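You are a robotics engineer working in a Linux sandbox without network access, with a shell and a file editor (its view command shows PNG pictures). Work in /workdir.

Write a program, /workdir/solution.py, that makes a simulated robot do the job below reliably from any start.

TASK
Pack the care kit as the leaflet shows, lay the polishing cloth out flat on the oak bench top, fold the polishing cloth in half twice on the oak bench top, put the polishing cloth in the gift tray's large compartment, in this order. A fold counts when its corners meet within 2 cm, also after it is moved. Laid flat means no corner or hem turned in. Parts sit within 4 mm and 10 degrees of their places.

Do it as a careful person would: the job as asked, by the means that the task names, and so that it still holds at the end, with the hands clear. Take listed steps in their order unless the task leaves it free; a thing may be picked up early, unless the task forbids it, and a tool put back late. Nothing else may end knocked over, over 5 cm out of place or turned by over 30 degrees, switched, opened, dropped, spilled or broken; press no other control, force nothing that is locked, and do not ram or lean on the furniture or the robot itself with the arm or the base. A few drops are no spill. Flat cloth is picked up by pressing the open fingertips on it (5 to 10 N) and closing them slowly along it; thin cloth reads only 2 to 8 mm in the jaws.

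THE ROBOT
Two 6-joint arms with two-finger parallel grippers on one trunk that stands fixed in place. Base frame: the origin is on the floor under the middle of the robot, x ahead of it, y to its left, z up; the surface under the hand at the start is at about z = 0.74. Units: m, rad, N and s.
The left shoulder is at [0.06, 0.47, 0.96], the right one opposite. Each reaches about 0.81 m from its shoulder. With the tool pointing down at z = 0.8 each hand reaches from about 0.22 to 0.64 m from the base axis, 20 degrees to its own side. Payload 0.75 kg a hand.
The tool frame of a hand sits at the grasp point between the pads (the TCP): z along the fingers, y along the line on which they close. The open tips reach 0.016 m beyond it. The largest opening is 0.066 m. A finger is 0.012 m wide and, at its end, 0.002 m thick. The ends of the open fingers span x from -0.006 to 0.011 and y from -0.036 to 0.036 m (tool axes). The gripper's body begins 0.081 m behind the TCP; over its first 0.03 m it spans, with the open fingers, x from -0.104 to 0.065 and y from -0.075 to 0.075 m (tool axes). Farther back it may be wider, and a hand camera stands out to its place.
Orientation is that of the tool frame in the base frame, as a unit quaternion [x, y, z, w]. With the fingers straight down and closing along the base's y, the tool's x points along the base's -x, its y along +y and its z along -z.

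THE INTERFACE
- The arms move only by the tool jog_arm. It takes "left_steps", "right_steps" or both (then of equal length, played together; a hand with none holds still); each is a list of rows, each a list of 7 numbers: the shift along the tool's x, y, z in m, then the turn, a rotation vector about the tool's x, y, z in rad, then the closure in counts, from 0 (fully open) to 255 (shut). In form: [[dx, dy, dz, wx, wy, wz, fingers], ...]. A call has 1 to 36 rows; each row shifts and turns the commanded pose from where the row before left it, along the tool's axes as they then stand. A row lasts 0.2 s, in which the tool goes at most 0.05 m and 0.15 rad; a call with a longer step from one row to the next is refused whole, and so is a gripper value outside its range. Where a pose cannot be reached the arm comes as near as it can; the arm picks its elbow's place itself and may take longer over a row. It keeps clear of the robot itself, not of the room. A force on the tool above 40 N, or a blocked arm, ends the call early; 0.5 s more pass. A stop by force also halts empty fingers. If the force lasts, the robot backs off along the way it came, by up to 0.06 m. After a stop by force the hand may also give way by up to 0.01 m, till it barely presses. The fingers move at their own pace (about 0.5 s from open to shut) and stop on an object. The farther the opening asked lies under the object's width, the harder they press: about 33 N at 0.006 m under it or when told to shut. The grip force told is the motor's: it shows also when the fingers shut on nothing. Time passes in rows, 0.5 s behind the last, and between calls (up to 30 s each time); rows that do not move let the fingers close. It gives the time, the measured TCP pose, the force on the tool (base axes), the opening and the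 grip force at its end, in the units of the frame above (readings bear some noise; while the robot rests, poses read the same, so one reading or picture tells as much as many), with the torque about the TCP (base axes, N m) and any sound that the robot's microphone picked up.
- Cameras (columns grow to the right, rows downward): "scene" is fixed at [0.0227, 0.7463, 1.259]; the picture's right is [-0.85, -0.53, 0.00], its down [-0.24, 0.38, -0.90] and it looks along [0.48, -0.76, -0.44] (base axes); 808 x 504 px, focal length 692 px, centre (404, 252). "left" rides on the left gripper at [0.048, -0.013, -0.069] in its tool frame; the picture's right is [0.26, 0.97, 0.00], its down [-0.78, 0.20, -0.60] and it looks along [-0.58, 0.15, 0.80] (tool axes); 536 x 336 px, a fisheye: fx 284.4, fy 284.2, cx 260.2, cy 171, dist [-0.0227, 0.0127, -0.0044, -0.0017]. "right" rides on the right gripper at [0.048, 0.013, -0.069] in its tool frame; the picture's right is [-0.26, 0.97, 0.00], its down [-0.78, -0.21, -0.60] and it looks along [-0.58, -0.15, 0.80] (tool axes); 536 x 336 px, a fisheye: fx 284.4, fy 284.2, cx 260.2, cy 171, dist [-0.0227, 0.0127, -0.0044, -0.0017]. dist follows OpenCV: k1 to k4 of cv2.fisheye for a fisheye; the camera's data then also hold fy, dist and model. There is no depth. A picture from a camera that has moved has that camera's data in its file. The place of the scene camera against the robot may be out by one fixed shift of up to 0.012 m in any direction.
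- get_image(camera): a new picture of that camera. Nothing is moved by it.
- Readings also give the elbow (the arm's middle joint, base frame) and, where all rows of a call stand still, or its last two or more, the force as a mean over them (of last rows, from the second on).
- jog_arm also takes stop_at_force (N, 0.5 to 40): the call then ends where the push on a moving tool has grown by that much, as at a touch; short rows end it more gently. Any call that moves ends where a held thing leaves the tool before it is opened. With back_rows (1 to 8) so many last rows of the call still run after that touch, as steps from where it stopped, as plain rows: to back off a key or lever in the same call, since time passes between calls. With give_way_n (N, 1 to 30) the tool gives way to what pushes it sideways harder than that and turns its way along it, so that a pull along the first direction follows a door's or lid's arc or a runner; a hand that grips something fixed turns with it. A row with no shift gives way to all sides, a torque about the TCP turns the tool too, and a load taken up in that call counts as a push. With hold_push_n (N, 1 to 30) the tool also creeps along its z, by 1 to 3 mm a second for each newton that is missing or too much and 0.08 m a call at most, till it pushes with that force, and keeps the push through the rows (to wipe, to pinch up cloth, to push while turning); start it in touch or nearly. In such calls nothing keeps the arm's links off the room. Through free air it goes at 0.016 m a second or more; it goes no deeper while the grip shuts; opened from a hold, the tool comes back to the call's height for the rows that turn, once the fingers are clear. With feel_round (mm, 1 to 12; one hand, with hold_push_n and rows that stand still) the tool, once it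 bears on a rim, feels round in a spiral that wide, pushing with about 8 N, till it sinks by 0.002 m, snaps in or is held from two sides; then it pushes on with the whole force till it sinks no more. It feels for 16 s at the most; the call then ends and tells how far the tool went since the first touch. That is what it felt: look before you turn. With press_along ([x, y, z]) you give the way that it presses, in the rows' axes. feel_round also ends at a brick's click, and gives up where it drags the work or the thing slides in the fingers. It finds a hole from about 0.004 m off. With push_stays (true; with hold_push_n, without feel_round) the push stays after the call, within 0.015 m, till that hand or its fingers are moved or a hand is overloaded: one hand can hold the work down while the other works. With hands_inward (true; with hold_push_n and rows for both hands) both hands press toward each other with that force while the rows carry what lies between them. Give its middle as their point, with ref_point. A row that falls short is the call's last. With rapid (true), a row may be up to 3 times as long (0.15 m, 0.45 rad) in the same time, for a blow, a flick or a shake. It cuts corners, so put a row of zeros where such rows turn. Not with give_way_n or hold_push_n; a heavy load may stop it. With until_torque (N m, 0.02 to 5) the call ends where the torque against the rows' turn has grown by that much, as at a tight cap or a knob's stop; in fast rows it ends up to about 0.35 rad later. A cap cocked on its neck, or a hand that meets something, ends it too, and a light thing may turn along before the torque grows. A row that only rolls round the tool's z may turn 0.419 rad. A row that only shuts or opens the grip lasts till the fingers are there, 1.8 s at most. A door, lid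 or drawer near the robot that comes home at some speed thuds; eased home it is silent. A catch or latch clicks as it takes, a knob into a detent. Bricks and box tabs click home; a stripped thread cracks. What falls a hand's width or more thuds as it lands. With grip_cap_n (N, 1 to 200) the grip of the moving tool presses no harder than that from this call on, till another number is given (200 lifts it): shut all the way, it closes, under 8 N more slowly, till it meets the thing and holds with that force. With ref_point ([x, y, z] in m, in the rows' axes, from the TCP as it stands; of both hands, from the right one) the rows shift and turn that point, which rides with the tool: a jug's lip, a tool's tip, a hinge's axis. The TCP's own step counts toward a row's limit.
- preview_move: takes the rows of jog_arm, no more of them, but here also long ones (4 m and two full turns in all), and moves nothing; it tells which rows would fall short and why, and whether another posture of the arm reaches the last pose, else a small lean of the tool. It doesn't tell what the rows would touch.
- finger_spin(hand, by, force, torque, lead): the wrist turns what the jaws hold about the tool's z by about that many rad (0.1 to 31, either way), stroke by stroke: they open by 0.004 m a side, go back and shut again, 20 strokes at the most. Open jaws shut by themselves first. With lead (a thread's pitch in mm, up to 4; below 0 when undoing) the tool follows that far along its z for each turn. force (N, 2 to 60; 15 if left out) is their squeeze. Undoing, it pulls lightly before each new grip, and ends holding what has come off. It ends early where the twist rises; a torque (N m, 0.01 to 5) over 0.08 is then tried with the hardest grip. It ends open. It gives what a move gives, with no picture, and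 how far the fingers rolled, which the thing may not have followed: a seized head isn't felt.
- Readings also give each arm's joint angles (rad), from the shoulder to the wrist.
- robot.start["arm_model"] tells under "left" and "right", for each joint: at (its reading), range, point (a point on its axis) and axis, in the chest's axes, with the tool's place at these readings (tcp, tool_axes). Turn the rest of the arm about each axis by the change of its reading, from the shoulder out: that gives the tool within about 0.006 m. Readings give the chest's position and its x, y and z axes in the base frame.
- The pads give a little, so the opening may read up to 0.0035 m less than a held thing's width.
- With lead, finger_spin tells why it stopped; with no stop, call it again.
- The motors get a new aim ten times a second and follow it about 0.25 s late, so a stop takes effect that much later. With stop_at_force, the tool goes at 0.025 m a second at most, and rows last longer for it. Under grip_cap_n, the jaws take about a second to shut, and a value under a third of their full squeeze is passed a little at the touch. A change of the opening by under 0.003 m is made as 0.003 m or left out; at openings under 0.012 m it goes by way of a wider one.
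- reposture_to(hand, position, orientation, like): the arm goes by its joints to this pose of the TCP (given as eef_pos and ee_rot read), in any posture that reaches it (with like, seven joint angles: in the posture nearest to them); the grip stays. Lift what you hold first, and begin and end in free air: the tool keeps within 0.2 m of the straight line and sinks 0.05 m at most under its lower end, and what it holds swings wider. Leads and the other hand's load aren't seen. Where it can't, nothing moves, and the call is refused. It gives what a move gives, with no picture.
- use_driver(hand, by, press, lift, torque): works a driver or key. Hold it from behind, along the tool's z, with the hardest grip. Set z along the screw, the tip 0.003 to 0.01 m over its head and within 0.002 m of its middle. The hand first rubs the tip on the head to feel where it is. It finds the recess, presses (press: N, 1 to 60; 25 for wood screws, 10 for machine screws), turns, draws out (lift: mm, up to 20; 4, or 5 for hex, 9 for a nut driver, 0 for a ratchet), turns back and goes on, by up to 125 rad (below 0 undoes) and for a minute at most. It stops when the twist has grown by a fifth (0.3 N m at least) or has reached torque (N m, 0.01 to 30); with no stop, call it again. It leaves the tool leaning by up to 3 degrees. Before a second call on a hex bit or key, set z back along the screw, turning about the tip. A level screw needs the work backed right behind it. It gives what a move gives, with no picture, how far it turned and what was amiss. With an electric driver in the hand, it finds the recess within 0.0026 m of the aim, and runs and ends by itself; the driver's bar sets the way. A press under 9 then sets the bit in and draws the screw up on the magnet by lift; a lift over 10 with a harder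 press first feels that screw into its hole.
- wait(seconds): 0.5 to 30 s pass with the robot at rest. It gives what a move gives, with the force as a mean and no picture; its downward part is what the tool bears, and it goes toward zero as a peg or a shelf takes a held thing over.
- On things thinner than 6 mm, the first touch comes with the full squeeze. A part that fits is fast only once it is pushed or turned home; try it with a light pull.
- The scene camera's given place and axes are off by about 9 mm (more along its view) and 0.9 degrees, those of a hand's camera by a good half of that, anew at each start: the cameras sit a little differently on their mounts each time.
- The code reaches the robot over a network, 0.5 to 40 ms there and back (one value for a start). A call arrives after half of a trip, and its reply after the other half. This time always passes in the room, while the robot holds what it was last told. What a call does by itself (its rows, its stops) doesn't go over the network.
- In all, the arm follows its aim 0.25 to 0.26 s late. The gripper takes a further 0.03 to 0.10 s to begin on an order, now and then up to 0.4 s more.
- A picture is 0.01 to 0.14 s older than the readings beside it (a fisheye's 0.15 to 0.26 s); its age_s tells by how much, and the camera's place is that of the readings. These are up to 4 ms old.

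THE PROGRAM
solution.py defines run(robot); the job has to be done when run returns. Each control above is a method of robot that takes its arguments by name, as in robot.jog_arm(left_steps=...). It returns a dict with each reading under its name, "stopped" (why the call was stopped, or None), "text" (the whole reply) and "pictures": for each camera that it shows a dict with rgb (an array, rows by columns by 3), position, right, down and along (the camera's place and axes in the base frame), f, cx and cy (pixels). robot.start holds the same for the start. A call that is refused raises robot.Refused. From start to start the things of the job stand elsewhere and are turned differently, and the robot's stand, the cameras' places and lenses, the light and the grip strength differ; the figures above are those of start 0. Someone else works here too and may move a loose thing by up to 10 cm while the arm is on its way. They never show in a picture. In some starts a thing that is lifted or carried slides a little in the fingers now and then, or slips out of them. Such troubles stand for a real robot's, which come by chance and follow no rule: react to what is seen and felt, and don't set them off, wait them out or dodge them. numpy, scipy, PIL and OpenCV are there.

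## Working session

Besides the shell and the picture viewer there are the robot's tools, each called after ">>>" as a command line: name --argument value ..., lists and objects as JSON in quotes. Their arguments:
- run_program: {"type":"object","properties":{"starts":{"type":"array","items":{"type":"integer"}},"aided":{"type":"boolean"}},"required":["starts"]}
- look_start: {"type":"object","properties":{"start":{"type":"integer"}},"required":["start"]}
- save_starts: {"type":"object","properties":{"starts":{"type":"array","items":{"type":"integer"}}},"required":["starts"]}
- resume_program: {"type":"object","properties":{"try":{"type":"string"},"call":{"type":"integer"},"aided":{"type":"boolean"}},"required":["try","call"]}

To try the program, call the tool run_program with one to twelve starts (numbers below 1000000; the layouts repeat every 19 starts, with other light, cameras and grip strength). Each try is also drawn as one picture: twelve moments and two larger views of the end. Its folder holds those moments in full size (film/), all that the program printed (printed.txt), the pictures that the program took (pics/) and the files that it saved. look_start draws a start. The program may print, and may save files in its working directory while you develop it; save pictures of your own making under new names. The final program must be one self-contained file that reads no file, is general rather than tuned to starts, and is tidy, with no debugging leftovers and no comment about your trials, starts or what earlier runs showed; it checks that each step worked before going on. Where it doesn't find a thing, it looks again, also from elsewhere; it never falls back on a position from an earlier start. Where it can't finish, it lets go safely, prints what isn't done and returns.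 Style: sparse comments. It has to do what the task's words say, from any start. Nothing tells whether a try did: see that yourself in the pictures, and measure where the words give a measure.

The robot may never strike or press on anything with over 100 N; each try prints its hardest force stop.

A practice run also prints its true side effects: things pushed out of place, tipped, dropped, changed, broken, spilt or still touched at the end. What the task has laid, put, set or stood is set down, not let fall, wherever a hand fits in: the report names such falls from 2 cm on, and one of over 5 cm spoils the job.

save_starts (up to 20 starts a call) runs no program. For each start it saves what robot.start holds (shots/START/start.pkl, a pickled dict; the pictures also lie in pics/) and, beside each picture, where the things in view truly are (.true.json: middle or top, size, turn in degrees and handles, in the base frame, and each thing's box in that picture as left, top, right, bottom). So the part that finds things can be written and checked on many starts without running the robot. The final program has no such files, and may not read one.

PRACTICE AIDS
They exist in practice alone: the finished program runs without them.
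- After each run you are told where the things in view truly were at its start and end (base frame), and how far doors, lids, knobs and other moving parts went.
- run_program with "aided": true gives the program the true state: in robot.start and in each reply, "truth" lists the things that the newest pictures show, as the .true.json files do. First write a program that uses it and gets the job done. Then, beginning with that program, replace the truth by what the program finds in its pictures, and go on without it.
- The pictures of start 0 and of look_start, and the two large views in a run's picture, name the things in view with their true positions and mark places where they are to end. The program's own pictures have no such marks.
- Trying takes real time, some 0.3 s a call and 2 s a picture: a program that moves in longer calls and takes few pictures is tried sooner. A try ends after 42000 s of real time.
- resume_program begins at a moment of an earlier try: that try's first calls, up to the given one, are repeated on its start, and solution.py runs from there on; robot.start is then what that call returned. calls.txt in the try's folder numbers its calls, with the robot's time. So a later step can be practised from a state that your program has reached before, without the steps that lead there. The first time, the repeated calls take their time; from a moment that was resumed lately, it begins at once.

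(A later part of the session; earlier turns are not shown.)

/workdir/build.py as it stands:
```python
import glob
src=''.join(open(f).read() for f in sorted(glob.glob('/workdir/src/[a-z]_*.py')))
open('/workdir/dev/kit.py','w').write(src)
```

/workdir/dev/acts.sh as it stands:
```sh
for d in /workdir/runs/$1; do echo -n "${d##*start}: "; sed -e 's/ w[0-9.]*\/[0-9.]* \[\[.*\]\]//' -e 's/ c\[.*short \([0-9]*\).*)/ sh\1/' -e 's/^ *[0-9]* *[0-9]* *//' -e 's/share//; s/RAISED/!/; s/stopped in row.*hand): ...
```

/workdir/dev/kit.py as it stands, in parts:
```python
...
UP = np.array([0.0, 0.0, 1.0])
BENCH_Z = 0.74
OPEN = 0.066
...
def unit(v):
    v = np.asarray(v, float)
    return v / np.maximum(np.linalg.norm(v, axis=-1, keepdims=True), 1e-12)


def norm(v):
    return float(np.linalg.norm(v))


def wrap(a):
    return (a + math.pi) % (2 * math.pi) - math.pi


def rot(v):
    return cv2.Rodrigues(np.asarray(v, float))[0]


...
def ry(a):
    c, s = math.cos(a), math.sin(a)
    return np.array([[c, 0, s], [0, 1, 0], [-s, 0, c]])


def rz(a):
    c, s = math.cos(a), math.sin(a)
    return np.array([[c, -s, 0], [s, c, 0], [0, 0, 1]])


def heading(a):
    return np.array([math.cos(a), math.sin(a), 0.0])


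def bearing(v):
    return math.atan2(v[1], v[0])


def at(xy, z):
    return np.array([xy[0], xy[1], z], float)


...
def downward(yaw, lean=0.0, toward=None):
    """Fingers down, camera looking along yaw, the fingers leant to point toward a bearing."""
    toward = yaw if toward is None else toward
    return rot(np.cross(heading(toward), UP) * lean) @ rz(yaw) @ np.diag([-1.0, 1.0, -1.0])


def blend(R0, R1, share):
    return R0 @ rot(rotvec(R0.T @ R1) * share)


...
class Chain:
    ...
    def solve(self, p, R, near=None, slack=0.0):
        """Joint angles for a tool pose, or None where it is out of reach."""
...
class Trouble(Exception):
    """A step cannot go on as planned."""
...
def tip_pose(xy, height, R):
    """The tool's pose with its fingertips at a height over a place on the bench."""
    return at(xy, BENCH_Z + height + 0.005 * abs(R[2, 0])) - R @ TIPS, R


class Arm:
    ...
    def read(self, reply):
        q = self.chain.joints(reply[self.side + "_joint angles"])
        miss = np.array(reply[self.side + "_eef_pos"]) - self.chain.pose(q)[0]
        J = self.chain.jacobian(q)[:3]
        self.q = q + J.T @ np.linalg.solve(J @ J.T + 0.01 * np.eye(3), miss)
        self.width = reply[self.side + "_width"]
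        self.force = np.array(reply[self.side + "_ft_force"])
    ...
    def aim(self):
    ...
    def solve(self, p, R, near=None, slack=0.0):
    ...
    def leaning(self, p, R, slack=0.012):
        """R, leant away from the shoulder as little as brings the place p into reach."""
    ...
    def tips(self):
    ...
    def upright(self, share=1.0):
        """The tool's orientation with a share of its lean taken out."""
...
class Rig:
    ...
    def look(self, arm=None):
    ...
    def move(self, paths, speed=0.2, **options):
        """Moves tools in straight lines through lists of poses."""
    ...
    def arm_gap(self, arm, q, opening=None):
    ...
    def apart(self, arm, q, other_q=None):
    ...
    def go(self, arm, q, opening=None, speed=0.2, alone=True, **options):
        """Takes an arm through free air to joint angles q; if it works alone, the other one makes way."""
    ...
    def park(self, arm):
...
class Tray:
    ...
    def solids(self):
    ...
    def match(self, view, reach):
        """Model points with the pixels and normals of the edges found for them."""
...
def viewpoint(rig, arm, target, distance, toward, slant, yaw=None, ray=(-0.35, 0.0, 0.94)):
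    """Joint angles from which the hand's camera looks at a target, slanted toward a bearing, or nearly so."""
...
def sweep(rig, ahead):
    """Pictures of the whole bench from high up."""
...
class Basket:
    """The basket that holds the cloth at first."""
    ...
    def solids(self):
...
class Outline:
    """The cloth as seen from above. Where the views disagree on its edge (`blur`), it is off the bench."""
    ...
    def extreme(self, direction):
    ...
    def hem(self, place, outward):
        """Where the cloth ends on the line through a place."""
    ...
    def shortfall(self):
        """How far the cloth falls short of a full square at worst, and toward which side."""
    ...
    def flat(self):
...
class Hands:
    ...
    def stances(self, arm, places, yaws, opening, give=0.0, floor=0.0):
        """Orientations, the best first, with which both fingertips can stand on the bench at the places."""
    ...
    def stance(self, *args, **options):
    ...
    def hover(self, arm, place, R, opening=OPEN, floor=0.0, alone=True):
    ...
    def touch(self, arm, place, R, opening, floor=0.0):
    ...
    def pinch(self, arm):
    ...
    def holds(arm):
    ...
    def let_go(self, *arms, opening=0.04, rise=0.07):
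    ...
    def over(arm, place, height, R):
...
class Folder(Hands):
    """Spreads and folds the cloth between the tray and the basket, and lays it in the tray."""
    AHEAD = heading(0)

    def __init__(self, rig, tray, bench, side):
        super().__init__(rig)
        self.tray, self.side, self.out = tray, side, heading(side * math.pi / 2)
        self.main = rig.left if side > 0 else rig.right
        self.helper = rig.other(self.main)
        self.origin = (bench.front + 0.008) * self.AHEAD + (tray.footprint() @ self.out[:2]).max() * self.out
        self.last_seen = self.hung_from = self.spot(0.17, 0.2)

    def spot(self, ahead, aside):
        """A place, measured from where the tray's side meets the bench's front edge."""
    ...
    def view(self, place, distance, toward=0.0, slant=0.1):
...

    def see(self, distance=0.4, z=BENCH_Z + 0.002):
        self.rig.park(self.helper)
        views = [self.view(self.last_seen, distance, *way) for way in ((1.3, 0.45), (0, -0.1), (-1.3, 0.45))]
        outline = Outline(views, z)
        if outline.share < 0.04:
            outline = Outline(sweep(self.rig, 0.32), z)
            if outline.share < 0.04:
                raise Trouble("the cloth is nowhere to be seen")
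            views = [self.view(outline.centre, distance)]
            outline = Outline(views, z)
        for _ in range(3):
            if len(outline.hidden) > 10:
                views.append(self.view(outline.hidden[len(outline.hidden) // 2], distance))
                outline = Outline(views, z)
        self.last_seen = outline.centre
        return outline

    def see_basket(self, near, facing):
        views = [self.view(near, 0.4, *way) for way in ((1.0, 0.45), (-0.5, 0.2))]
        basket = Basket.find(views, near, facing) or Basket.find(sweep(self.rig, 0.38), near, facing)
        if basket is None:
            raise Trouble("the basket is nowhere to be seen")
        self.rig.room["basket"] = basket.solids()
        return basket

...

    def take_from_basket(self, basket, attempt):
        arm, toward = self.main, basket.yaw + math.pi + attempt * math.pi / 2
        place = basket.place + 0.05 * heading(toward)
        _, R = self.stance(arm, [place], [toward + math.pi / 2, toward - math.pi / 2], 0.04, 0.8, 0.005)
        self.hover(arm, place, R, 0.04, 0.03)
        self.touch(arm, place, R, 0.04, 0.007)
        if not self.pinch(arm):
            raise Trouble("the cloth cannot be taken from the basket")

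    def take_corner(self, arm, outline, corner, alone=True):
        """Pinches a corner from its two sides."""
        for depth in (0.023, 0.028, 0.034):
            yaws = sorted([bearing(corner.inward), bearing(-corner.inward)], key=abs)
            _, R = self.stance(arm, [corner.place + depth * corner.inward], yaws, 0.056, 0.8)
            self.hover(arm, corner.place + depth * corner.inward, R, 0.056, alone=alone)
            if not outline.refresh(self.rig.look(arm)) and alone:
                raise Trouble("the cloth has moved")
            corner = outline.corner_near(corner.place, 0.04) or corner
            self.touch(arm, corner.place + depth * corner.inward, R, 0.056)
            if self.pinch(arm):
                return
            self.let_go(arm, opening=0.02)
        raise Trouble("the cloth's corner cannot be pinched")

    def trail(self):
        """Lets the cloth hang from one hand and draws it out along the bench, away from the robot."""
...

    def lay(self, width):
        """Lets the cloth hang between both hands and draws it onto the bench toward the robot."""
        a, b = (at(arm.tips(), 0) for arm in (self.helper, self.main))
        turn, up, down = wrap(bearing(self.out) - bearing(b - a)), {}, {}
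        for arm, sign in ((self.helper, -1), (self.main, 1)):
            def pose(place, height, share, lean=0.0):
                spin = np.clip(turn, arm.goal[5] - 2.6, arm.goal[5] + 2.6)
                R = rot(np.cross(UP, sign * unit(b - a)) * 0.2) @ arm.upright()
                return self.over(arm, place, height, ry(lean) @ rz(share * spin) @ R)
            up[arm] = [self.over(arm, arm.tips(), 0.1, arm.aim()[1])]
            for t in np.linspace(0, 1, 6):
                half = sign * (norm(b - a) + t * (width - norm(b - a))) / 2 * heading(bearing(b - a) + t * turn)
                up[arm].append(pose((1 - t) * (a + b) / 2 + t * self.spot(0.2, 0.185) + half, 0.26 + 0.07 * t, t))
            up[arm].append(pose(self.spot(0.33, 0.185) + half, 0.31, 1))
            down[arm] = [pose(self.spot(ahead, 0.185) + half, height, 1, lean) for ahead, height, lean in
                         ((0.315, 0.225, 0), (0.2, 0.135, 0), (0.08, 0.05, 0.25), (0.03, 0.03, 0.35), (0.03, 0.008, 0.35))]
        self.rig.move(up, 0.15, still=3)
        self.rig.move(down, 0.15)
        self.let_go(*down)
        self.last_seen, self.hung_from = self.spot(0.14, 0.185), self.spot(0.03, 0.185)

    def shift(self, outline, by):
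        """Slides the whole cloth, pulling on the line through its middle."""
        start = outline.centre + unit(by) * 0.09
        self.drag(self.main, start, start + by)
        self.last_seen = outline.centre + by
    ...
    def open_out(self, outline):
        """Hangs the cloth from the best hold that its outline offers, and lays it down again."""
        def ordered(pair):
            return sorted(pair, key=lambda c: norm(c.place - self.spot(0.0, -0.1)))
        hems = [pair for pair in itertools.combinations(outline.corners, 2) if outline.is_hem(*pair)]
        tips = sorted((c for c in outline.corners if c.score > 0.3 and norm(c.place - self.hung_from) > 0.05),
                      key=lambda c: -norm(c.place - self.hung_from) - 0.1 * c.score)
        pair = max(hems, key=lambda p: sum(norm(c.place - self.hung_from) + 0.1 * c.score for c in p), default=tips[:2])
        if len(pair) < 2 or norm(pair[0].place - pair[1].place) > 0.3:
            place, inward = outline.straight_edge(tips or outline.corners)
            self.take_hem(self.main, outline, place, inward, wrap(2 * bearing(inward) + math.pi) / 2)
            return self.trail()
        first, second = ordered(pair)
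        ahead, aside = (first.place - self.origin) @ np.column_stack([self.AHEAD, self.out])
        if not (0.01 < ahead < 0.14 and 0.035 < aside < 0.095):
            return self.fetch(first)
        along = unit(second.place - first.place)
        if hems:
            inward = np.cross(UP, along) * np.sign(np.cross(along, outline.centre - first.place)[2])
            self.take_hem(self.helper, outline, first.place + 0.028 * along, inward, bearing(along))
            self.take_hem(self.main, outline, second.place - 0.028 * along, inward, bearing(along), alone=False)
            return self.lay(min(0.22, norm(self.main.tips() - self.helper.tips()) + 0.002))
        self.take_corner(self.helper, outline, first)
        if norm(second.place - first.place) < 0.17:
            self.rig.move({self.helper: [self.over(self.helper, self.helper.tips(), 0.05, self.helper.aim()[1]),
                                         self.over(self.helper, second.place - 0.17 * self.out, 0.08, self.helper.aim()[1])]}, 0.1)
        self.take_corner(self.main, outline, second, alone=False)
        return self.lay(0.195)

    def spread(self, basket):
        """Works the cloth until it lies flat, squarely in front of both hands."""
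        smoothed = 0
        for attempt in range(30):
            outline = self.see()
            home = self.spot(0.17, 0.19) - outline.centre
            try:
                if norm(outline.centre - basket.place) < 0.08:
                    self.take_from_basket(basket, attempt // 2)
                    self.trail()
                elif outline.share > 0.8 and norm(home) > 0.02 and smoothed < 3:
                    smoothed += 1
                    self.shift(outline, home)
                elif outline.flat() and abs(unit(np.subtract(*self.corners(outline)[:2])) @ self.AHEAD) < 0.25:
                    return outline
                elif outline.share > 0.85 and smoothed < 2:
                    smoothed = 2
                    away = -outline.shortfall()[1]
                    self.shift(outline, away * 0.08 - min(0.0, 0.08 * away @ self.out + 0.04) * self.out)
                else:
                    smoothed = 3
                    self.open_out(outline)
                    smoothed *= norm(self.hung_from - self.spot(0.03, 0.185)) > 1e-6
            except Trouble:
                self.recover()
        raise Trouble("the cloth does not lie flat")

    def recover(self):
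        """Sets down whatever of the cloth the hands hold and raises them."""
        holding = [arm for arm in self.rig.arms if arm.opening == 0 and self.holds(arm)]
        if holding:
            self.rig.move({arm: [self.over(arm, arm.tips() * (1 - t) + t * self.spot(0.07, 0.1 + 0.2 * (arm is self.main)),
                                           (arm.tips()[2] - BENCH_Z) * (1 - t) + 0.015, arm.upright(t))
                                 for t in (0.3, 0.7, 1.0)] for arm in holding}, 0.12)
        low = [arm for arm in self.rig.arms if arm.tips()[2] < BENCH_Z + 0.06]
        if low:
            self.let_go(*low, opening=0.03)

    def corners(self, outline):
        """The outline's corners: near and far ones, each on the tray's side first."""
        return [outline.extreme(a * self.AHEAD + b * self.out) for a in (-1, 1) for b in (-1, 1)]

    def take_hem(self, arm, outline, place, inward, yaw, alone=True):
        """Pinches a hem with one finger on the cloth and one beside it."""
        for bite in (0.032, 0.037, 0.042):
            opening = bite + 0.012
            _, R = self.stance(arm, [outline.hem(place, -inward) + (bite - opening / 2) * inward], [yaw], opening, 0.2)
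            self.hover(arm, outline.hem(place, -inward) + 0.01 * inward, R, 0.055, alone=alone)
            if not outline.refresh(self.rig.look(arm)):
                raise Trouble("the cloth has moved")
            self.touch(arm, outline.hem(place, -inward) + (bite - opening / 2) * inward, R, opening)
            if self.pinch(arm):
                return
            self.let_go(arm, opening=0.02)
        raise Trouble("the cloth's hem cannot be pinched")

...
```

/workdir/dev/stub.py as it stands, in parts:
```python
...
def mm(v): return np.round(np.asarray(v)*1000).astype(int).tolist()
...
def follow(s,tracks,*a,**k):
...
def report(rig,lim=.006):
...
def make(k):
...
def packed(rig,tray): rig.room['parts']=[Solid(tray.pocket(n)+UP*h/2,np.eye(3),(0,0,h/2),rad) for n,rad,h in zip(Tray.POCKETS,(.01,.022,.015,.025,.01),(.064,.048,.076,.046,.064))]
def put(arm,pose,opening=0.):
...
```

```bash
cd /workdir && cat > dev/ed.py <<'E'
"""ed.sub(file,old,new); ed.fn(file,name,new_source) replaces a def (method or function)"""
import re,glob
def path(f): return glob.glob('/workdir/src/%s_*.py'%f)[0] if len(f)==1 else f
def sub(f,a,b):
    p=path(f); s=open(p).read(); assert s.count(a)==1,(s.count(a),a); open(p,'w').write(s.replace(a,b))
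def fn(f,name,new):
    p=path(f); L=open(p).read().split('\n')
    I=[i for i,l in enumerate(L) if re.match(r'\s*(def|class) %s\b'%name,l)]; assert len(I)==1,(name,I); i=I[0]
    ind=len(L[i])-len(L[i].lstrip()); j=i+1
    while j<len(L) and (not L[j].strip() or len(L[j])-len(L[j].lstrip())>ind): j+=1
    while not L[j-1].strip(): j-=1
    while L[i-1].strip().startswith('@'): i-=1
    new=new.strip('\n').split('\n') if new.strip() else []
    if not new:
        while not L[i-1].strip(): i-=1
    open(p,'w').write('\n'.join(L[:i]+new+L[j:]))
E
cat > tmp/e.py <<'E'
import sys; sys.path[:0]=['/workdir/dev']; from ed import *
fn('l','view','''
    def views(self, place, distance=0.4, ways=((0.0, 0.1),)):
        """Pictures of a place, slanted in those of the given ways that the arm can manage."""
        arm, ray, views = self.main, unit([-0.42, 0.05 * self.side, 0.9]), []
        for toward, slant in ways:
            with contextlib.suppress(Trouble):
                q = viewpoint(self.rig, arm, at(place, BENCH_Z), distance, toward, slant, 0.4 * (toward - self.side), ray)
                self.rig.go(arm, q, OPEN, still=1)
                views.append(self.rig.look(arm))
        return views or sweep(self.rig, 0.32)
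''')
fn('l','see','''
    def see(self, distance=0.4, z=BENCH_Z + 0.002):
        self.rig.park(self.helper)
        ways = (1.3, 0.45), (0, -0.1), (-1.3, 0.45)
        views = self.views(self.last_seen, distance, ways)
        outline = Outline(views, z)
        if outline.share < 0.04:
            outline = Outline(sweep(self.rig, 0.32), z)
            if outline.share < 0.04:
                raise Trouble("the cloth is nowhere to be seen")
            views = self.views(outline.centre, distance, ways)
            outline = Outline(views, z)
        for _ in range(3):
            if len(outline.hidden) > 10:
                views += self.views(outline.hidden[len(outline.hidden) // 2], distance)
                outline = Outline(views, z)
        self.last_seen = outline.centre
        return outline
''')
sub('l',"[self.view(near, 0.4, *way) for way in ((1.0, 0.45), (-0.5, 0.2))]","self.views(near, 0.4, ((1.0, 0.45), (-0.5, 0.2)))")
fn('l','take_from_basket','''
    def take_middle(self, place, floor):
        """Pinches the cloth with both fingers on it, at a place or as near to it as there is room."""
        arm, yaw = self.main, -self.side * math.pi / 2
        for step, way in itertools.product((0.0, 0.015, 0.03), np.arange(4) * math.pi / 2):
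            for _, R in self.stances(arm, [place + step * heading(way)], [yaw, 0.0], 0.04, 0.8, floor):
                self.hover(arm, place + step * heading(way), R, 0.04, 0.03)
                self.touch(arm, place + step * heading(way), R, 0.04, floor + 0.002)
                if self.pinch(arm):
                    return
                raise Trouble("the cloth cannot be pinched")
        raise Trouble("the hand has no room at the cloth")

    def make_way(self, poses):
        """Moves the helping hand, with its hold on the cloth, as little as leaves the other one room for some poses."""
        arm, rig, joints = self.helper, self.rig, [self.main.solve(*pose) for pose in poses]
        if min(rig.apart(arm, arm.goal, q) for q in joints) > 0.02:
            return
        options = itertools.product(np.arange(0, 0.15, 0.02), (0.03, 0.05, 0.07, 0.1), (0.4, 0.7, 1.0))
        for aside, height, lean in sorted(options, key=lambda o: math.hypot(o[0], o[1]) + 0.02 * o[2]):
            R = rot(np.cross(self.out, UP) * lean) @ arm.upright()
            poses = [(arm.aim()[0] + 0.025 * UP, arm.aim()[1]), self.over(arm, arm.tips() - aside * self.out, height, R)]
            track = arm.track([(p, arm.leaning(p, R, 0.004)) for p, R in poses], pieces=6)
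            if track and min(rig.apart(arm, track[-1], q) for q in joints) > 0.02 and all(
                    q[4] > 0.1 and rig.arm_gap(arm, q) > 0.008 for q in track[5:]):
                return rig.follow({arm: track}, 0.1)
        raise Trouble("the hands have no room side by side")

    def approach(self, arm, place, R, opening, alone):
        if not alone:
            self.make_way([tip_pose(place, height, R) for height in (0.0, 0.03, 0.065)])
        self.hover(arm, place, R, opening, alone=alone)
''')
sub('l',"self.hover(arm, corner.place + depth * corner.inward, R, 0.056, alone=alone)","self.approach(arm, corner.place + depth * corner.inward, R, 0.056, alone)")
sub('l',"self.hover(arm, outline.hem(place, -inward) + 0.01 * inward, R, 0.055, alone=alone)","self.approach(arm, outline.hem(place, -inward) + (bite - opening / 2) * inward, R, 0.055, alone)")
fn('l','lay','''
    def lay(self, width):
        """Lets the cloth hang between both hands and draws it onto the bench toward the robot."""
        a, b = (at(arm.tips(), 0) for arm in (self.helper, self.main))
        reach = max(x for x in np.arange(0, 0.33, 0.005) if norm(self.spot(x, 0.07) - at(self.helper.chain.shoulder, 0)) < 0.745)
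        far, near = self.spot(reach, 0.07 + width / 2), self.spot(max(0.0, reach - 0.3), 0.1 + width / 2)
        turn, up, down = wrap(bearing(self.out) - bearing(b - a)), {}, {}
        for arm, sign in ((self.helper, -1), (self.main, 1)):
            def pose(place, height, share=1.0, lean=0.0):
                spin = np.clip(turn, arm.goal[5] - 2.4, arm.goal[5] + 2.4)
                R = rot(np.cross(UP, sign * unit(b - a)) * 0.2) @ arm.upright()
                return self.over(arm, place, height, ry(lean) @ rz(share * spin) @ blend(arm.aim()[1], R, min(1.0, 2 * share)))
            up[arm] = []
            for t in np.linspace(0, 1, 6):
                half = sign * (t * width + (1 - t) * max(norm(b - a), 0.16)) / 2 * heading(bearing(b - a) + t * turn)
                middle = a + unit(b - a) * max(norm(b - a), 0.16) / 2
                up[arm].append(pose((1 - t) * middle + t * (far - 0.1 * self.AHEAD) + half, min(0.32, 0.1 + 0.7 * t), t))
            up[arm].append(pose(far + half, 0.3))
            down[arm] = [pose(far + (near - far) * share + half, height, 1, self.LEAN * lean) for share, height, lean in
                         ((0, 0.255, 0), (0.36, 0.15, 0), (0.72, 0.05, 0.7), (1, 0.03, 1), (1, 0.01, 1))]
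        self.rig.move(up, 0.15, still=3)
        self.rig.move(down, 0.15)
        self.let_go(*down)
        self.last_seen, self.hung_from = near + 0.12 * self.AHEAD, near
''')
sub('l','    AHEAD = heading(0)\n','    AHEAD = heading(0)\n    LEAN = -0.2\n')
sub('l','''        if norm(second.place - first.place) < 0.17:
            self.rig.move({self.helper: [self.over(self.helper, self.helper.tips(), 0.05, self.helper.aim()[1]),
                                         self.over(self.helper, second.place - 0.17 * self.out, 0.08, self.helper.aim()[1])]}, 0.1)
''','')
E
python3 tmp/e.py && python3 build.py && cat > tmp/t.py <<'E'
import sys; sys.path[:0]=['/workdir/dev']
from stub import *
rng=np.random.default_rng(0)
for k in (1,6):
 rig,tray,bench,basket=make(k); packed(rig,tray); f=Folder(rig,tray,bench,-1); rig.room['basket']=Basket(f.spot(.47,.45),0.).solids()
 for i in range(14):
  a=f.spot(rng.uniform(.02,.13),rng.uniform(.04,.09)); d=rng.uniform(.05,.24); b=a+d*heading(-1.57+rng.uniform(-.3,1.2)); yl,yr=rng.uniform(-1.5,1.5,2); st='stance'
  try:
    for x in rig.arms: put(x,(x.chain.shoulder + [0.27, -0.05 * x.outward, 0.07], downward(0)),OPEN)
    put(rig.left,tip_pose(a,0,f.stance(rig.left,[a],[yl,yl+math.pi],.056,.8)[1])); R=f.stance(rig.right,[b],[yr,yr+math.pi],.056,.8)[1]
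    st='approach'; f.approach(rig.right,b,R,.056,False); f.touch(rig.right,b,R,.056); f.pinch(rig.right); st='lay'
    f.lay(.195); print(k,'%.2f'%d,'ok',report(rig))
  except Trouble as e: print(k,'%.2f'%d,mm(a-f.origin),'%.1f %.1f'%(yl,yr),st,e,getattr(Arm,'why','') if 'reach' in str(e) else '',report(rig))
E
python3 tmp/t.py
```

```text
1 0.06 ok {'trunk': -7, 'pitch': 3}
1 0.15 ok {'trunk': 6}
1 0.19 ok {'trunk': -6, 'pitch': 4}
1 0.06 ok {'trunk': -3, 'pitch': 4}
1 0.24 ok {'trunk': 3, 'pitch': 4}
1 0.08 ok {'trunk': -5, 'pitch': 4}
1 0.23 ok {'trunk': 0, 'pitch': 4}
1 0.12 ok {'trunk': -8, 'pitch': 4}
1 0.20 ok {'trunk': -7, 'pitch': 4}
1 0.14 ok {'trunk': -6}
1 0.07 ok {'trunk': 2, 'pitch': 4}
1 0.12 ok {'trunk': -8, 'pitch': 3}
1 0.14 ok {'trunk': -3, 'pitch': 4}
1 0.19 ok {'trunk': 2, 'pitch': 4}
6 0.19 [66, -77, 0] -1.2 0.7 lay a pose is out of reach ('right', 0, [221, -325, 836], 'from', array([ 0.7 ,  0.13,  2.79,  2.78,  0.06, -1.67]), 'to', array([ 0.6966, -0.2609,  2.7469,  0.0845,  0.3832,  1.0246])) {'trunk': -13, 'pitch': 3}
6 0.05 [122, -88, 0] 1.4 1.4 lay a pose is out of reach ('right', 4, [220, -321, 768], 'from', array([ 0.72,  0.  ,  2.78,  0.23,  0.08, -0.49]), 'to', array([ 0.7219,  0.1232,  2.7884, -0.324 , -0.0461,  0.0557])) {}
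6 0.22 [36, -89, 0] -0.1 -0.8 lay a pose is out of reach ('right', 0, [217, -327, 836], 'from', array([ 0.7 ,  0.13,  2.81,  2.86,  0.07, -0.42]), 'to', array([ 0.702 , -0.2732,  2.7605,  0.0807,  0.3817,  2.3587])) {'trunk': -16, 'pitch': 2}
6 0.10 [108, -86, 0] -0.2 1.3 lay a pose is out of reach ('right', 0, [220, -321, 838], 'from', array([ 0.72,  0.12,  2.79,  2.8 ,  0.05, -2.95]), 'to', array([ 0.7194, -0.2611,  2.7391,  0.0666,  0.3904, -0.2149])) {'trunk': -16, 'pitch': 2}
6 0.17 [24, -77, 0] 0.7 -1.5 stance the hand has no room at the cloth  {}
6 0.23 ok {'trunk': -18, 'pitch': 3}
6 0.23 ok {'trunk': -18, 'pitch': 3}
6 0.07 [118, -51, 0] 0.3 0.2 lay a pose is out of reach ('right', 0, [221, -323, 837], 'from', array([ 0.7 ,  0.13,  2.79,  2.75,  0.06, -2.14]), 'to', array([ 0.7036, -0.2607,  2.7416,  0.0786,  0.388 ,  0.5363])) {'trunk': -16, 'pitch': 2}
6 0.10 [109, -68, 0] 1.0 0.4 lay a pose is out of reach ('right', 0, [221, -323, 837], 'from', array([ 0.7 ,  0.13,  2.79,  2.75,  0.05, -2.2 ]), 'to', array([ 0.7046, -0.2607,  2.7412,  0.0778,  0.3884,  0.4795])) {'trunk': -16, 'pitch': 2}
6 0.15 [125, -58, 0] 1.0 -1.1 lay a pose is out of reach ('right', 0, [218, -327, 836], 'from', array([ 0.7 ,  0.13,  2.81,  2.85,  0.07, -0.5 ]), 'to', array([ 0.7006, -0.2724,  2.7599,  0.0818,  0.3815,  2.2744])) {'trunk': -13, 'pitch': 2}
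6 0.06 [65, -85, 0] -0.3 1.0 lay a pose is out of reach ('right', 0, [221, -322, 838], 'from', array([ 0.71,  0.12,  2.79,  2.77,  0.05, -2.66]), 'to', array([ 0.7138, -0.2609,  2.7391,  0.0708,  0.3904,  0.0406])) {'trunk': -16, 'pitch': 2}
6 0.06 [21, -58, 0] -0.7 0.6 lay a pose is out of reach ('right', 0, [221, -322, 838], 'from', array([ 0.71,  0.12,  2.79,  2.76,  0.05, -2.42]), 'to', array([ 0.709 , -0.2608,  2.7398,  0.0744,  0.3897,  0.2612])) {'trunk': -15, 'pitch': 2}
6 0.21 [124, -46, 0] -0.4 -0.2 lay a pose is out of reach ('right', 0, [221, -324, 837], 'from', array([ 0.7 ,  0.13,  2.79,  2.75,  0.06, -2.05]), 'to', array([ 0.702 , -0.2607,  2.7424,  0.0798,  0.3873,  0.6231])) {'trunk': -16, 'pitch': 2}
6 0.20 [74, -89, 0] -0.7 1.1 lay a pose is out of reach ('right', 0, [220, -321, 838], 'from', array([ 0.72,  0.12,  2.79,  2.81,  0.05, -3.02]), 'to', array([ 0.7207, -0.2611,  2.7392,  0.0657,  0.3903, -0.2719])) {'trunk': -16, 'pitch': 2}
```

```bash
cd /workdir && cat > tmp/e.py <<'E'
import sys; sys.path[:0]=['/workdir/dev']; from ed import *
sub('l','LEAN = -0.2','LEAN = 0.2')
fn('l','spread','''
    def spread(self, basket):
        """Works the cloth until it lies flat, squarely in front of both hands."""
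        outline, smoothed, failures = None, 0, 0
        for _ in range(40):
            try:
                if outline is None or norm(outline.centre - basket.place) < 0.08:
                    self.take_middle(basket.place - 0.05 * heading(basket.yaw + failures * math.pi / 2), 0.005)
                    self.trail()
                elif outline.share > 0.8 and smoothed < 3 and norm(self.home - outline.centre) > 0.02:
                    smoothed += 1
                    self.shift(outline, self.home - outline.centre)
                elif outline.flat() and abs(unit(np.subtract(*self.corners(outline)[:2])) @ self.AHEAD) < 0.25:
                    return outline
                elif outline.share > 0.85 and smoothed < 2:
                    smoothed, away = 2, -outline.shortfall()[1]
                    self.shift(outline, away * 0.08 - min(0.0, 0.08 * away @ self.out + 0.04) * self.out)
                elif failures % 3 == 2:
                    self.take_middle((outline.extreme(heading(failures)) + outline.centre) / 2, 0.0)
                    self.trail()
                else:
                    smoothed = 0 if self.open_out(outline) else 3
                failures = 0
            except Trouble:
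                failures += 1
                self.recover()
            outline = self.see()
        raise Trouble("the cloth does not lie flat")
''')
sub('l',"self.last_seen = self.hung_from = self.spot(0.17, 0.2)","self.home = self.last_seen = self.hung_from = self.spot(0.17, 0.19)")
sub('l','''        self.last_seen, self.hung_from = near + 0.12 * self.AHEAD, near
''','''        self.last_seen, self.hung_from = near + 0.12 * self.AHEAD, near
        return True
''')
fn('l','recover','''
    def recover(self):
        """Sets down whatever of the cloth the hands hold and raises them."""
        for arm in (self.helper, self.main):
            with contextlib.suppress(Trouble):
                holders = [a for a in self.rig.arms if a.opening == 0 and self.holds(a)]
                if holders == [arm] and arm.tips()[2] > BENCH_Z + 0.025:
                    self.trail() if arm is self.main else self.rig.move(
                        {arm: [self.over(arm, self.spot(0.06, 0.08), height, arm.upright())
                               for height in (max(0.06, arm.tips()[2] - BENCH_Z - 0.1), 0.012)]}, 0.12)
            with contextlib.suppress(Trouble):
                if arm.opening == 0 or arm.tips()[2] < BENCH_Z + 0.05:
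                    self.let_go(arm, opening=0.03)
''')
E
python3 tmp/e.py && python3 build.py && python3 tmp/t.py | cut -c1-230 | grep -v 'ok {}'; sed -i 's/take_from_basket/take_middle make_way/' dev/x_cloth.py; cp dev/x_cloth.py solution.py
```

```text
6 0.17 [24, -77, 0] 0.7 -1.5 stance the hand has no room at the cloth  {}
```

>>> run_program --starts '[1,3,6,16]' --aided true

```text
start 1: the program ran to its end; ended at 263 s after 130 calls; force stops 0; side effects: care cloth on the floor; care basket was pushed out of place; picture: runs/039_start1/film.png
truly, at the start (base frame, m): silver dip jar middle [0.44, 0.313, 0.769], turned 39.0 degrees; gem wash bottle middle [0.545, 0.292, 0.786], turned 25.0 degrees; rouge stick middle [0.502, 0.267, 0.78], turned -91.0 degrees; polish stick middle [0.381, 0.28, 0.78], turned 82.0 degrees; buffing block middle [0.295, 0.286, 0.771], turned -71.0 degrees; polishing cloth middle [0.577, -0.387, 0.759], its own corners [[0.698, -0.346, 0.781], [0.531, -0.275, 0.745], [0.455, -0.415, 0.745], [0.626, -0.478, 0.747]], 41% lying open; oak bench top top [0.645, 0.085, 0.74], turned -90.0 degrees; gift tray's large compartment top [0.396, 0.085, 0.745], turned -90.0 degrees; gift tray middle [0.43, 0.085, 0.753], turned -90.0 degrees; care goods board middle [0.435, 0.267, 0.744], turned -91.0 degrees; small basket middle [0.574, -0.384, 0.77], turned -119.0 degrees
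truly, at the end (base frame, m): silver dip jar middle [0.44, 0.313, 0.769], turned 39.0 degrees; gem wash bottle middle [0.545, 0.292, 0.786], turned 25.0 degrees; rouge stick middle [0.502, 0.267, 0.78], turned -91.0 degrees; polish stick middle [0.381, 0.28, 0.78], turned 82.0 degrees; buffing block middle [0.295, 0.286, 0.771], turned -71.0 degrees; polishing cloth middle [0.253, -0.148, 0.014], its own corners [[0.21, -0.164, 0.049], [0.211, -0.297, 0.001], [0.236, -0.157, 0.001], [0.341, -0.053, 0.008]], 31% lying open; oak bench top top [0.645, 0.085, 0.74], turned -90.0 degrees; gift tray's large compartment top [0.396, 0.085, 0.745], turned -90.0 degrees; care goods board middle [0.435, 0.267, 0.744], turned -91.0 degrees

start 3: the program ran to its end; ended at 198 s after 104 calls; force stops 0; side effects: care cloth on the floor; care basket was pushed out of place; picture: runs/039_start3/film.png
truly, at the start (base frame, m): silver dip jar middle [0.446, 0.293, 0.772], turned 47.0 degrees; gem wash bottle middle [0.625, 0.213, 0.778], turned 59.0 degrees; rouge stick middle [0.556, 0.27, 0.78], turned -42.0 degrees; polish stick middle [0.342, 0.206, 0.77], turned -174.0 degrees; buffing block middle [0.355, 0.333, 0.751], turned 110.0 degrees; polishing cloth middle [0.482, -0.459, 0.759], its own corners [[0.591, -0.393, 0.781], [0.413, -0.36, 0.745], [0.369, -0.514, 0.745], [0.55, -0.537, 0.747]], 40% lying open; oak bench top top [0.645, 0.085, 0.74], turned -90.0 degrees; gift tray's large compartment top [0.396, 0.085, 0.745], turned -90.0 degrees; gift tray middle [0.43, 0.085, 0.753], turned -90.0 degrees; small basket middle [0.479, -0.457, 0.77], turned -106.0 degrees; teal t-shirt middle [0.627, 0.63, 0.766], its own corners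 (two of the hem, then the upper outer ends) [[0.604, 0.685, 0.746], [0.651, 0.66, 0.742], [0.593, 0.621, 0.741], [0.773, 0.632, 0.747]], the middle of its top edge [0.665, 0.591, 0.742], 20% lying open
truly, at the end (base frame, m): silver dip jar middle [0.446, 0.293, 0.772], turned 47.0 degrees; gem wash bottle middle [0.625, 0.213, 0.778], turned 59.0 degrees; rouge stick middle [0.556, 0.27, 0.78], turned -42.0 degrees; polish stick middle [0.342, 0.206, 0.77], turned -174.0 degrees; buffing block middle [0.355, 0.333, 0.751], turned 110.0 degrees; oak bench top top [0.645, 0.085, 0.74], turned -90.0 degrees; gift tray's large compartment top [0.396, 0.085, 0.745], turned -90.0 degrees; care goods board middle [0.44, 0.265, 0.744], turned -90.0 degrees

start 6: the program ran to its end; ended at 254 s after 126 calls; force stops 0; side effects: care cloth on the floor; care basket was pushed out of place; picture: runs/039_start6/film.png
truly, at the start (base frame, m): silver dip jar middle [0.398, 0.268, 0.772], turned -91.0 degrees; gem wash bottle middle [0.582, 0.235, 0.757], turned -102.0 degrees; rouge stick middle [0.452, 0.318, 0.772], turned 114.0 degrees; polish stick middle [0.323, 0.208, 0.768], turned 129.0 degrees; buffing block middle [0.283, 0.32, 0.768], turned -52.0 degrees; polishing cloth middle [0.525, -0.379, 0.759], its own corners [[0.608, -0.282, 0.781], [0.429, -0.306, 0.745], [0.435, -0.466, 0.745], [0.614, -0.431, 0.747]], 40% lying open; oak bench top top [0.595, 0.085, 0.74], turned -90.0 degrees; gift tray's large compartment top [0.346, 0.085, 0.745], turned -90.0 degrees; gift tray middle [0.38, 0.085, 0.753], turned -90.0 degrees; care goods board middle [0.394, 0.268, 0.744], turned -91.0 degrees; care kit leaflet middle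 [0.736, 0.131, 0.873], turned -79.0 degrees; small basket middle [0.522, -0.378, 0.77], turned -88.0 degrees
truly, at the end (base frame, m): silver dip jar middle [0.398, 0.268, 0.772], turned -91.0 degrees; gem wash bottle middle [0.582, 0.235, 0.757], turned -102.0 degrees; rouge stick middle [0.452, 0.318, 0.772], turned 114.0 degrees; polish stick middle [0.323, 0.208, 0.768], turned 129.0 degrees; buffing block middle [0.283, 0.32, 0.768], turned -52.0 degrees; oak bench top top [0.595, 0.085, 0.74], turned -90.0 degrees; gift tray's large compartment top [0.346, 0.085, 0.745], turned -90.0 degrees; care goods board middle [0.394, 0.268, 0.744], turned -91.0 degrees; teal t-shirt middle [0.577, 0.63, 0.766], its own corners (two of the hem, then the upper outer ends) [[0.554, 0.685, 0.746], [0.601, 0.66, 0.742], [0.543, 0.621, 0.741], [0.723, 0.632, 0.747]], the middle of its top edge [0.615, 0.591, 0.742], 20% lying open

start 16: the program ran to its end; ended at 418 s after 208 calls; force stops 2, the hardest at 40 N; side effects: care cloth on the floor; care basket was pushed out of place; picture: runs/039_start16/film.png
truly, at the start (base frame, m): silver dip jar middle [0.446, 0.282, 0.772], turned -124.0 degrees; gem wash bottle middle [0.578, 0.291, 0.786], turned -110.0 degrees; rouge stick middle [0.343, 0.338, 0.75], turned 179.0 degrees; polish stick middle [0.526, 0.342, 0.75], turned 180.0 degrees; buffing block middle [0.306, 0.265, 0.771], turned 180.0 degrees; polishing cloth middle [0.532, -0.412, 0.759], its own corners [[0.575, -0.292, 0.781], [0.416, -0.378, 0.745], [0.477, -0.525, 0.745], [0.633, -0.431, 0.747]], 40% lying open; oak bench top top [0.645, 0.085, 0.74], turned -90.0 degrees; gift tray's large compartment top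 [0.396, 0.085, 0.745], turned -90.0 degrees; gift tray middle [0.43, 0.085, 0.753], turned -90.0 degrees; care goods board middle [0.444, 0.26, 0.744], turned -90.0 degrees; small basket middle [0.528, -0.413, 0.77], turned -67.0 degrees; care kit leaflet middle [0.76, -0.011, 0.873], turned -91.0 degrees
truly, at the end (base frame, m): silver dip jar middle [0.446, 0.282, 0.772], turned -124.0 degrees; gem wash bottle middle [0.578, 0.291, 0.786], turned -110.0 degrees; rouge stick middle [0.343, 0.338, 0.75], turned 179.0 degrees; polish stick middle [0.526, 0.342, 0.75], turned 180.0 degrees; buffing block middle [0.306, 0.265, 0.771], turned 180.0 degrees; polishing cloth middle [0.237, -0.066, 0.041], its own corners [[0.299, -0.119, 0.001], [0.153, -0.116, 0.048], [0.15, -0.083, 0.047], [0.337, -0.093, 0.001]], 23% lying open; oak bench top top [0.645, 0.085, 0.74], turned -90.0 degrees; gift tray's large compartment top [0.396, 0.085, 0.745], turned -90.0 degrees; care goods board middle [0.444, 0.26, 0.744], turned -90.0 degrees
```

```bash
cd /workdir; sh dev/acts.sh '039_*' | cut -c1-2500
```

```text
1: move_basket@1 [726, -471] -0 0.41;take_middle@15 0.40;trail@19 0.39;see@24 0.37 sh112 0.39;fetch@30 0.40;see@35 0.37 sh109 0.40;take_corner@41 left 0.38;make_way@47 0.38;take_corner@47 right 0.35;lay@53 True 0.56;open_out@41 True 0.56;see@57 0.52 sh76 0.56;fetch@66 0.55;see@71 0.51 sh94 0.55;take_corner@77 left 0.53;make_way@83 0.53;take_corner@83 right 0.49;lay@88 True 0.60;open_out@77 True 0.60;see@92 0.57 sh73 0.60;fetch@101 0.31;see@106 ! Trouble('the cloth is nowhere to be seen');spread@15 ! Trouble('the cloth is nowhere to be seen');EXC Trouble('the cloth is nowhere to be seen') [('run', 12), ('spread';
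16: move_basket@1 [724, -471] -0 0.41;take_middle@15 0.38;trail@19 0.41;see@24 0.39 sh112 0.41;fetch@30 0.41;see@35 0.37 sh113 0.41;take_corner@41 left 0.35;make_way@47 0.33;make_way@55 0.33;make_way@62 0.33;take_corner@47 ! Trouble("the cloth's corner cannot be pinched");open_out@41 ! Trouble("the cloth's corner cannot be pinched");arms apart -29;stopped the force on the tool passed its limit at 40 N (the readings ;arms apart -37;recover@69 0.35;arms apart -10;see@72 0.32 sh107 0.35;take_corner@79 left 0.32;make_way@85 0.32;make_way@93 0.32;make_way@100 0.32;take_corner@85 ! Trouble("the cloth's corner cannot be pinched");open_out@79 ! Trouble("the cloth's corner cannot be pinched");arms apart -55;stopped the force on the tool passed its limit at 40 N (the readings ;arms apart -50;recover@108 0.30;arms apart -45;see@111 0.29 sh119 0.30;take_middle@118 0.29;trail@122 0.29;see@127 0.27 sh101 0.29;fetch@133 0.31;see@138 0.28 sh97 0.31;take_corner@144 left 0.28;make_way@150 0.30;make_way@158 0.30;take_corner@150 right 0.29;stopped the held thing left the tool;lay@163 ! Stopped(' the held thing left the tool;open_out@144 ! Stopped(' the held thing left the tool;arms apart -52;trail@167 0.29;recover@165 0.29;see@172 0.27 sh110 0.29;fetch@179 0.23;see@184 ! Trouble('the cloth is nowhere to be seen');spread@15 ! Trouble('the cloth is nowhere to be seen');EXC Trouble('the cloth is nowhere to be seen') [('run', 12), ('spread';
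3: near left walls -6;move_basket@1 [708, -478] -0 0.42;take_middle@15 0.39;trail@19 0.35;see@24 0.32 sh112 0.35;fetch@30 0.38;see@35 0.34 sh118 0.38;take_corner@41 left 0.34;make_way@47 0.34;take_corner@47 right 0.33;lay@53 True 0.80;open_out@41 True 0.80;see@57 0.76 sh59 0.80;fetch@64 0.71;see@69 0.66 sh85 0.71;fetch@75 0.32;see@80 ! Trouble('the cloth is nowhere to be seen');spread@15 ! Trouble('the cloth is nowhere to be seen');EXC Trouble('the cloth is nowhere to be seen') [('run', 12), ('spread';
6: move_basket@1 [666, -473] -0 0.41;take_middle@15 0.38;trail@19 0.35;see@24 0.32 sh131 0.35;fetch@30 0.35;see@35 0.33 sh130 0.35;fetch@41 0.35;see@46 0.31 sh135 0.35;take_hem@52 left 0.34;make_way@58 0.34;take_hem@58 right 0.32;lay@63 True 0.40;open_out@52 True 0.40;see@67 0.39 sh100 0.40;take_corner@74 left 0.39;make_way@80 0.39;take_corner@80 right 0.38;lay@86 True 0.57;open_out@74 True 0.57;see@90 0.54 sh136 0.57;fetch@97 0.27;see@102 ! Trouble('the cloth is nowhere to be seen');spread@15 ! Trouble('the cloth is nowhere to be seen');EXC Trouble('the cloth is nowhere to be seen') [('run', 12), ('spread';
```

```bash
cd /workdir && python3 dev/sees.py '039_start[136]' 0 5 5
```

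```text
(no output)
```

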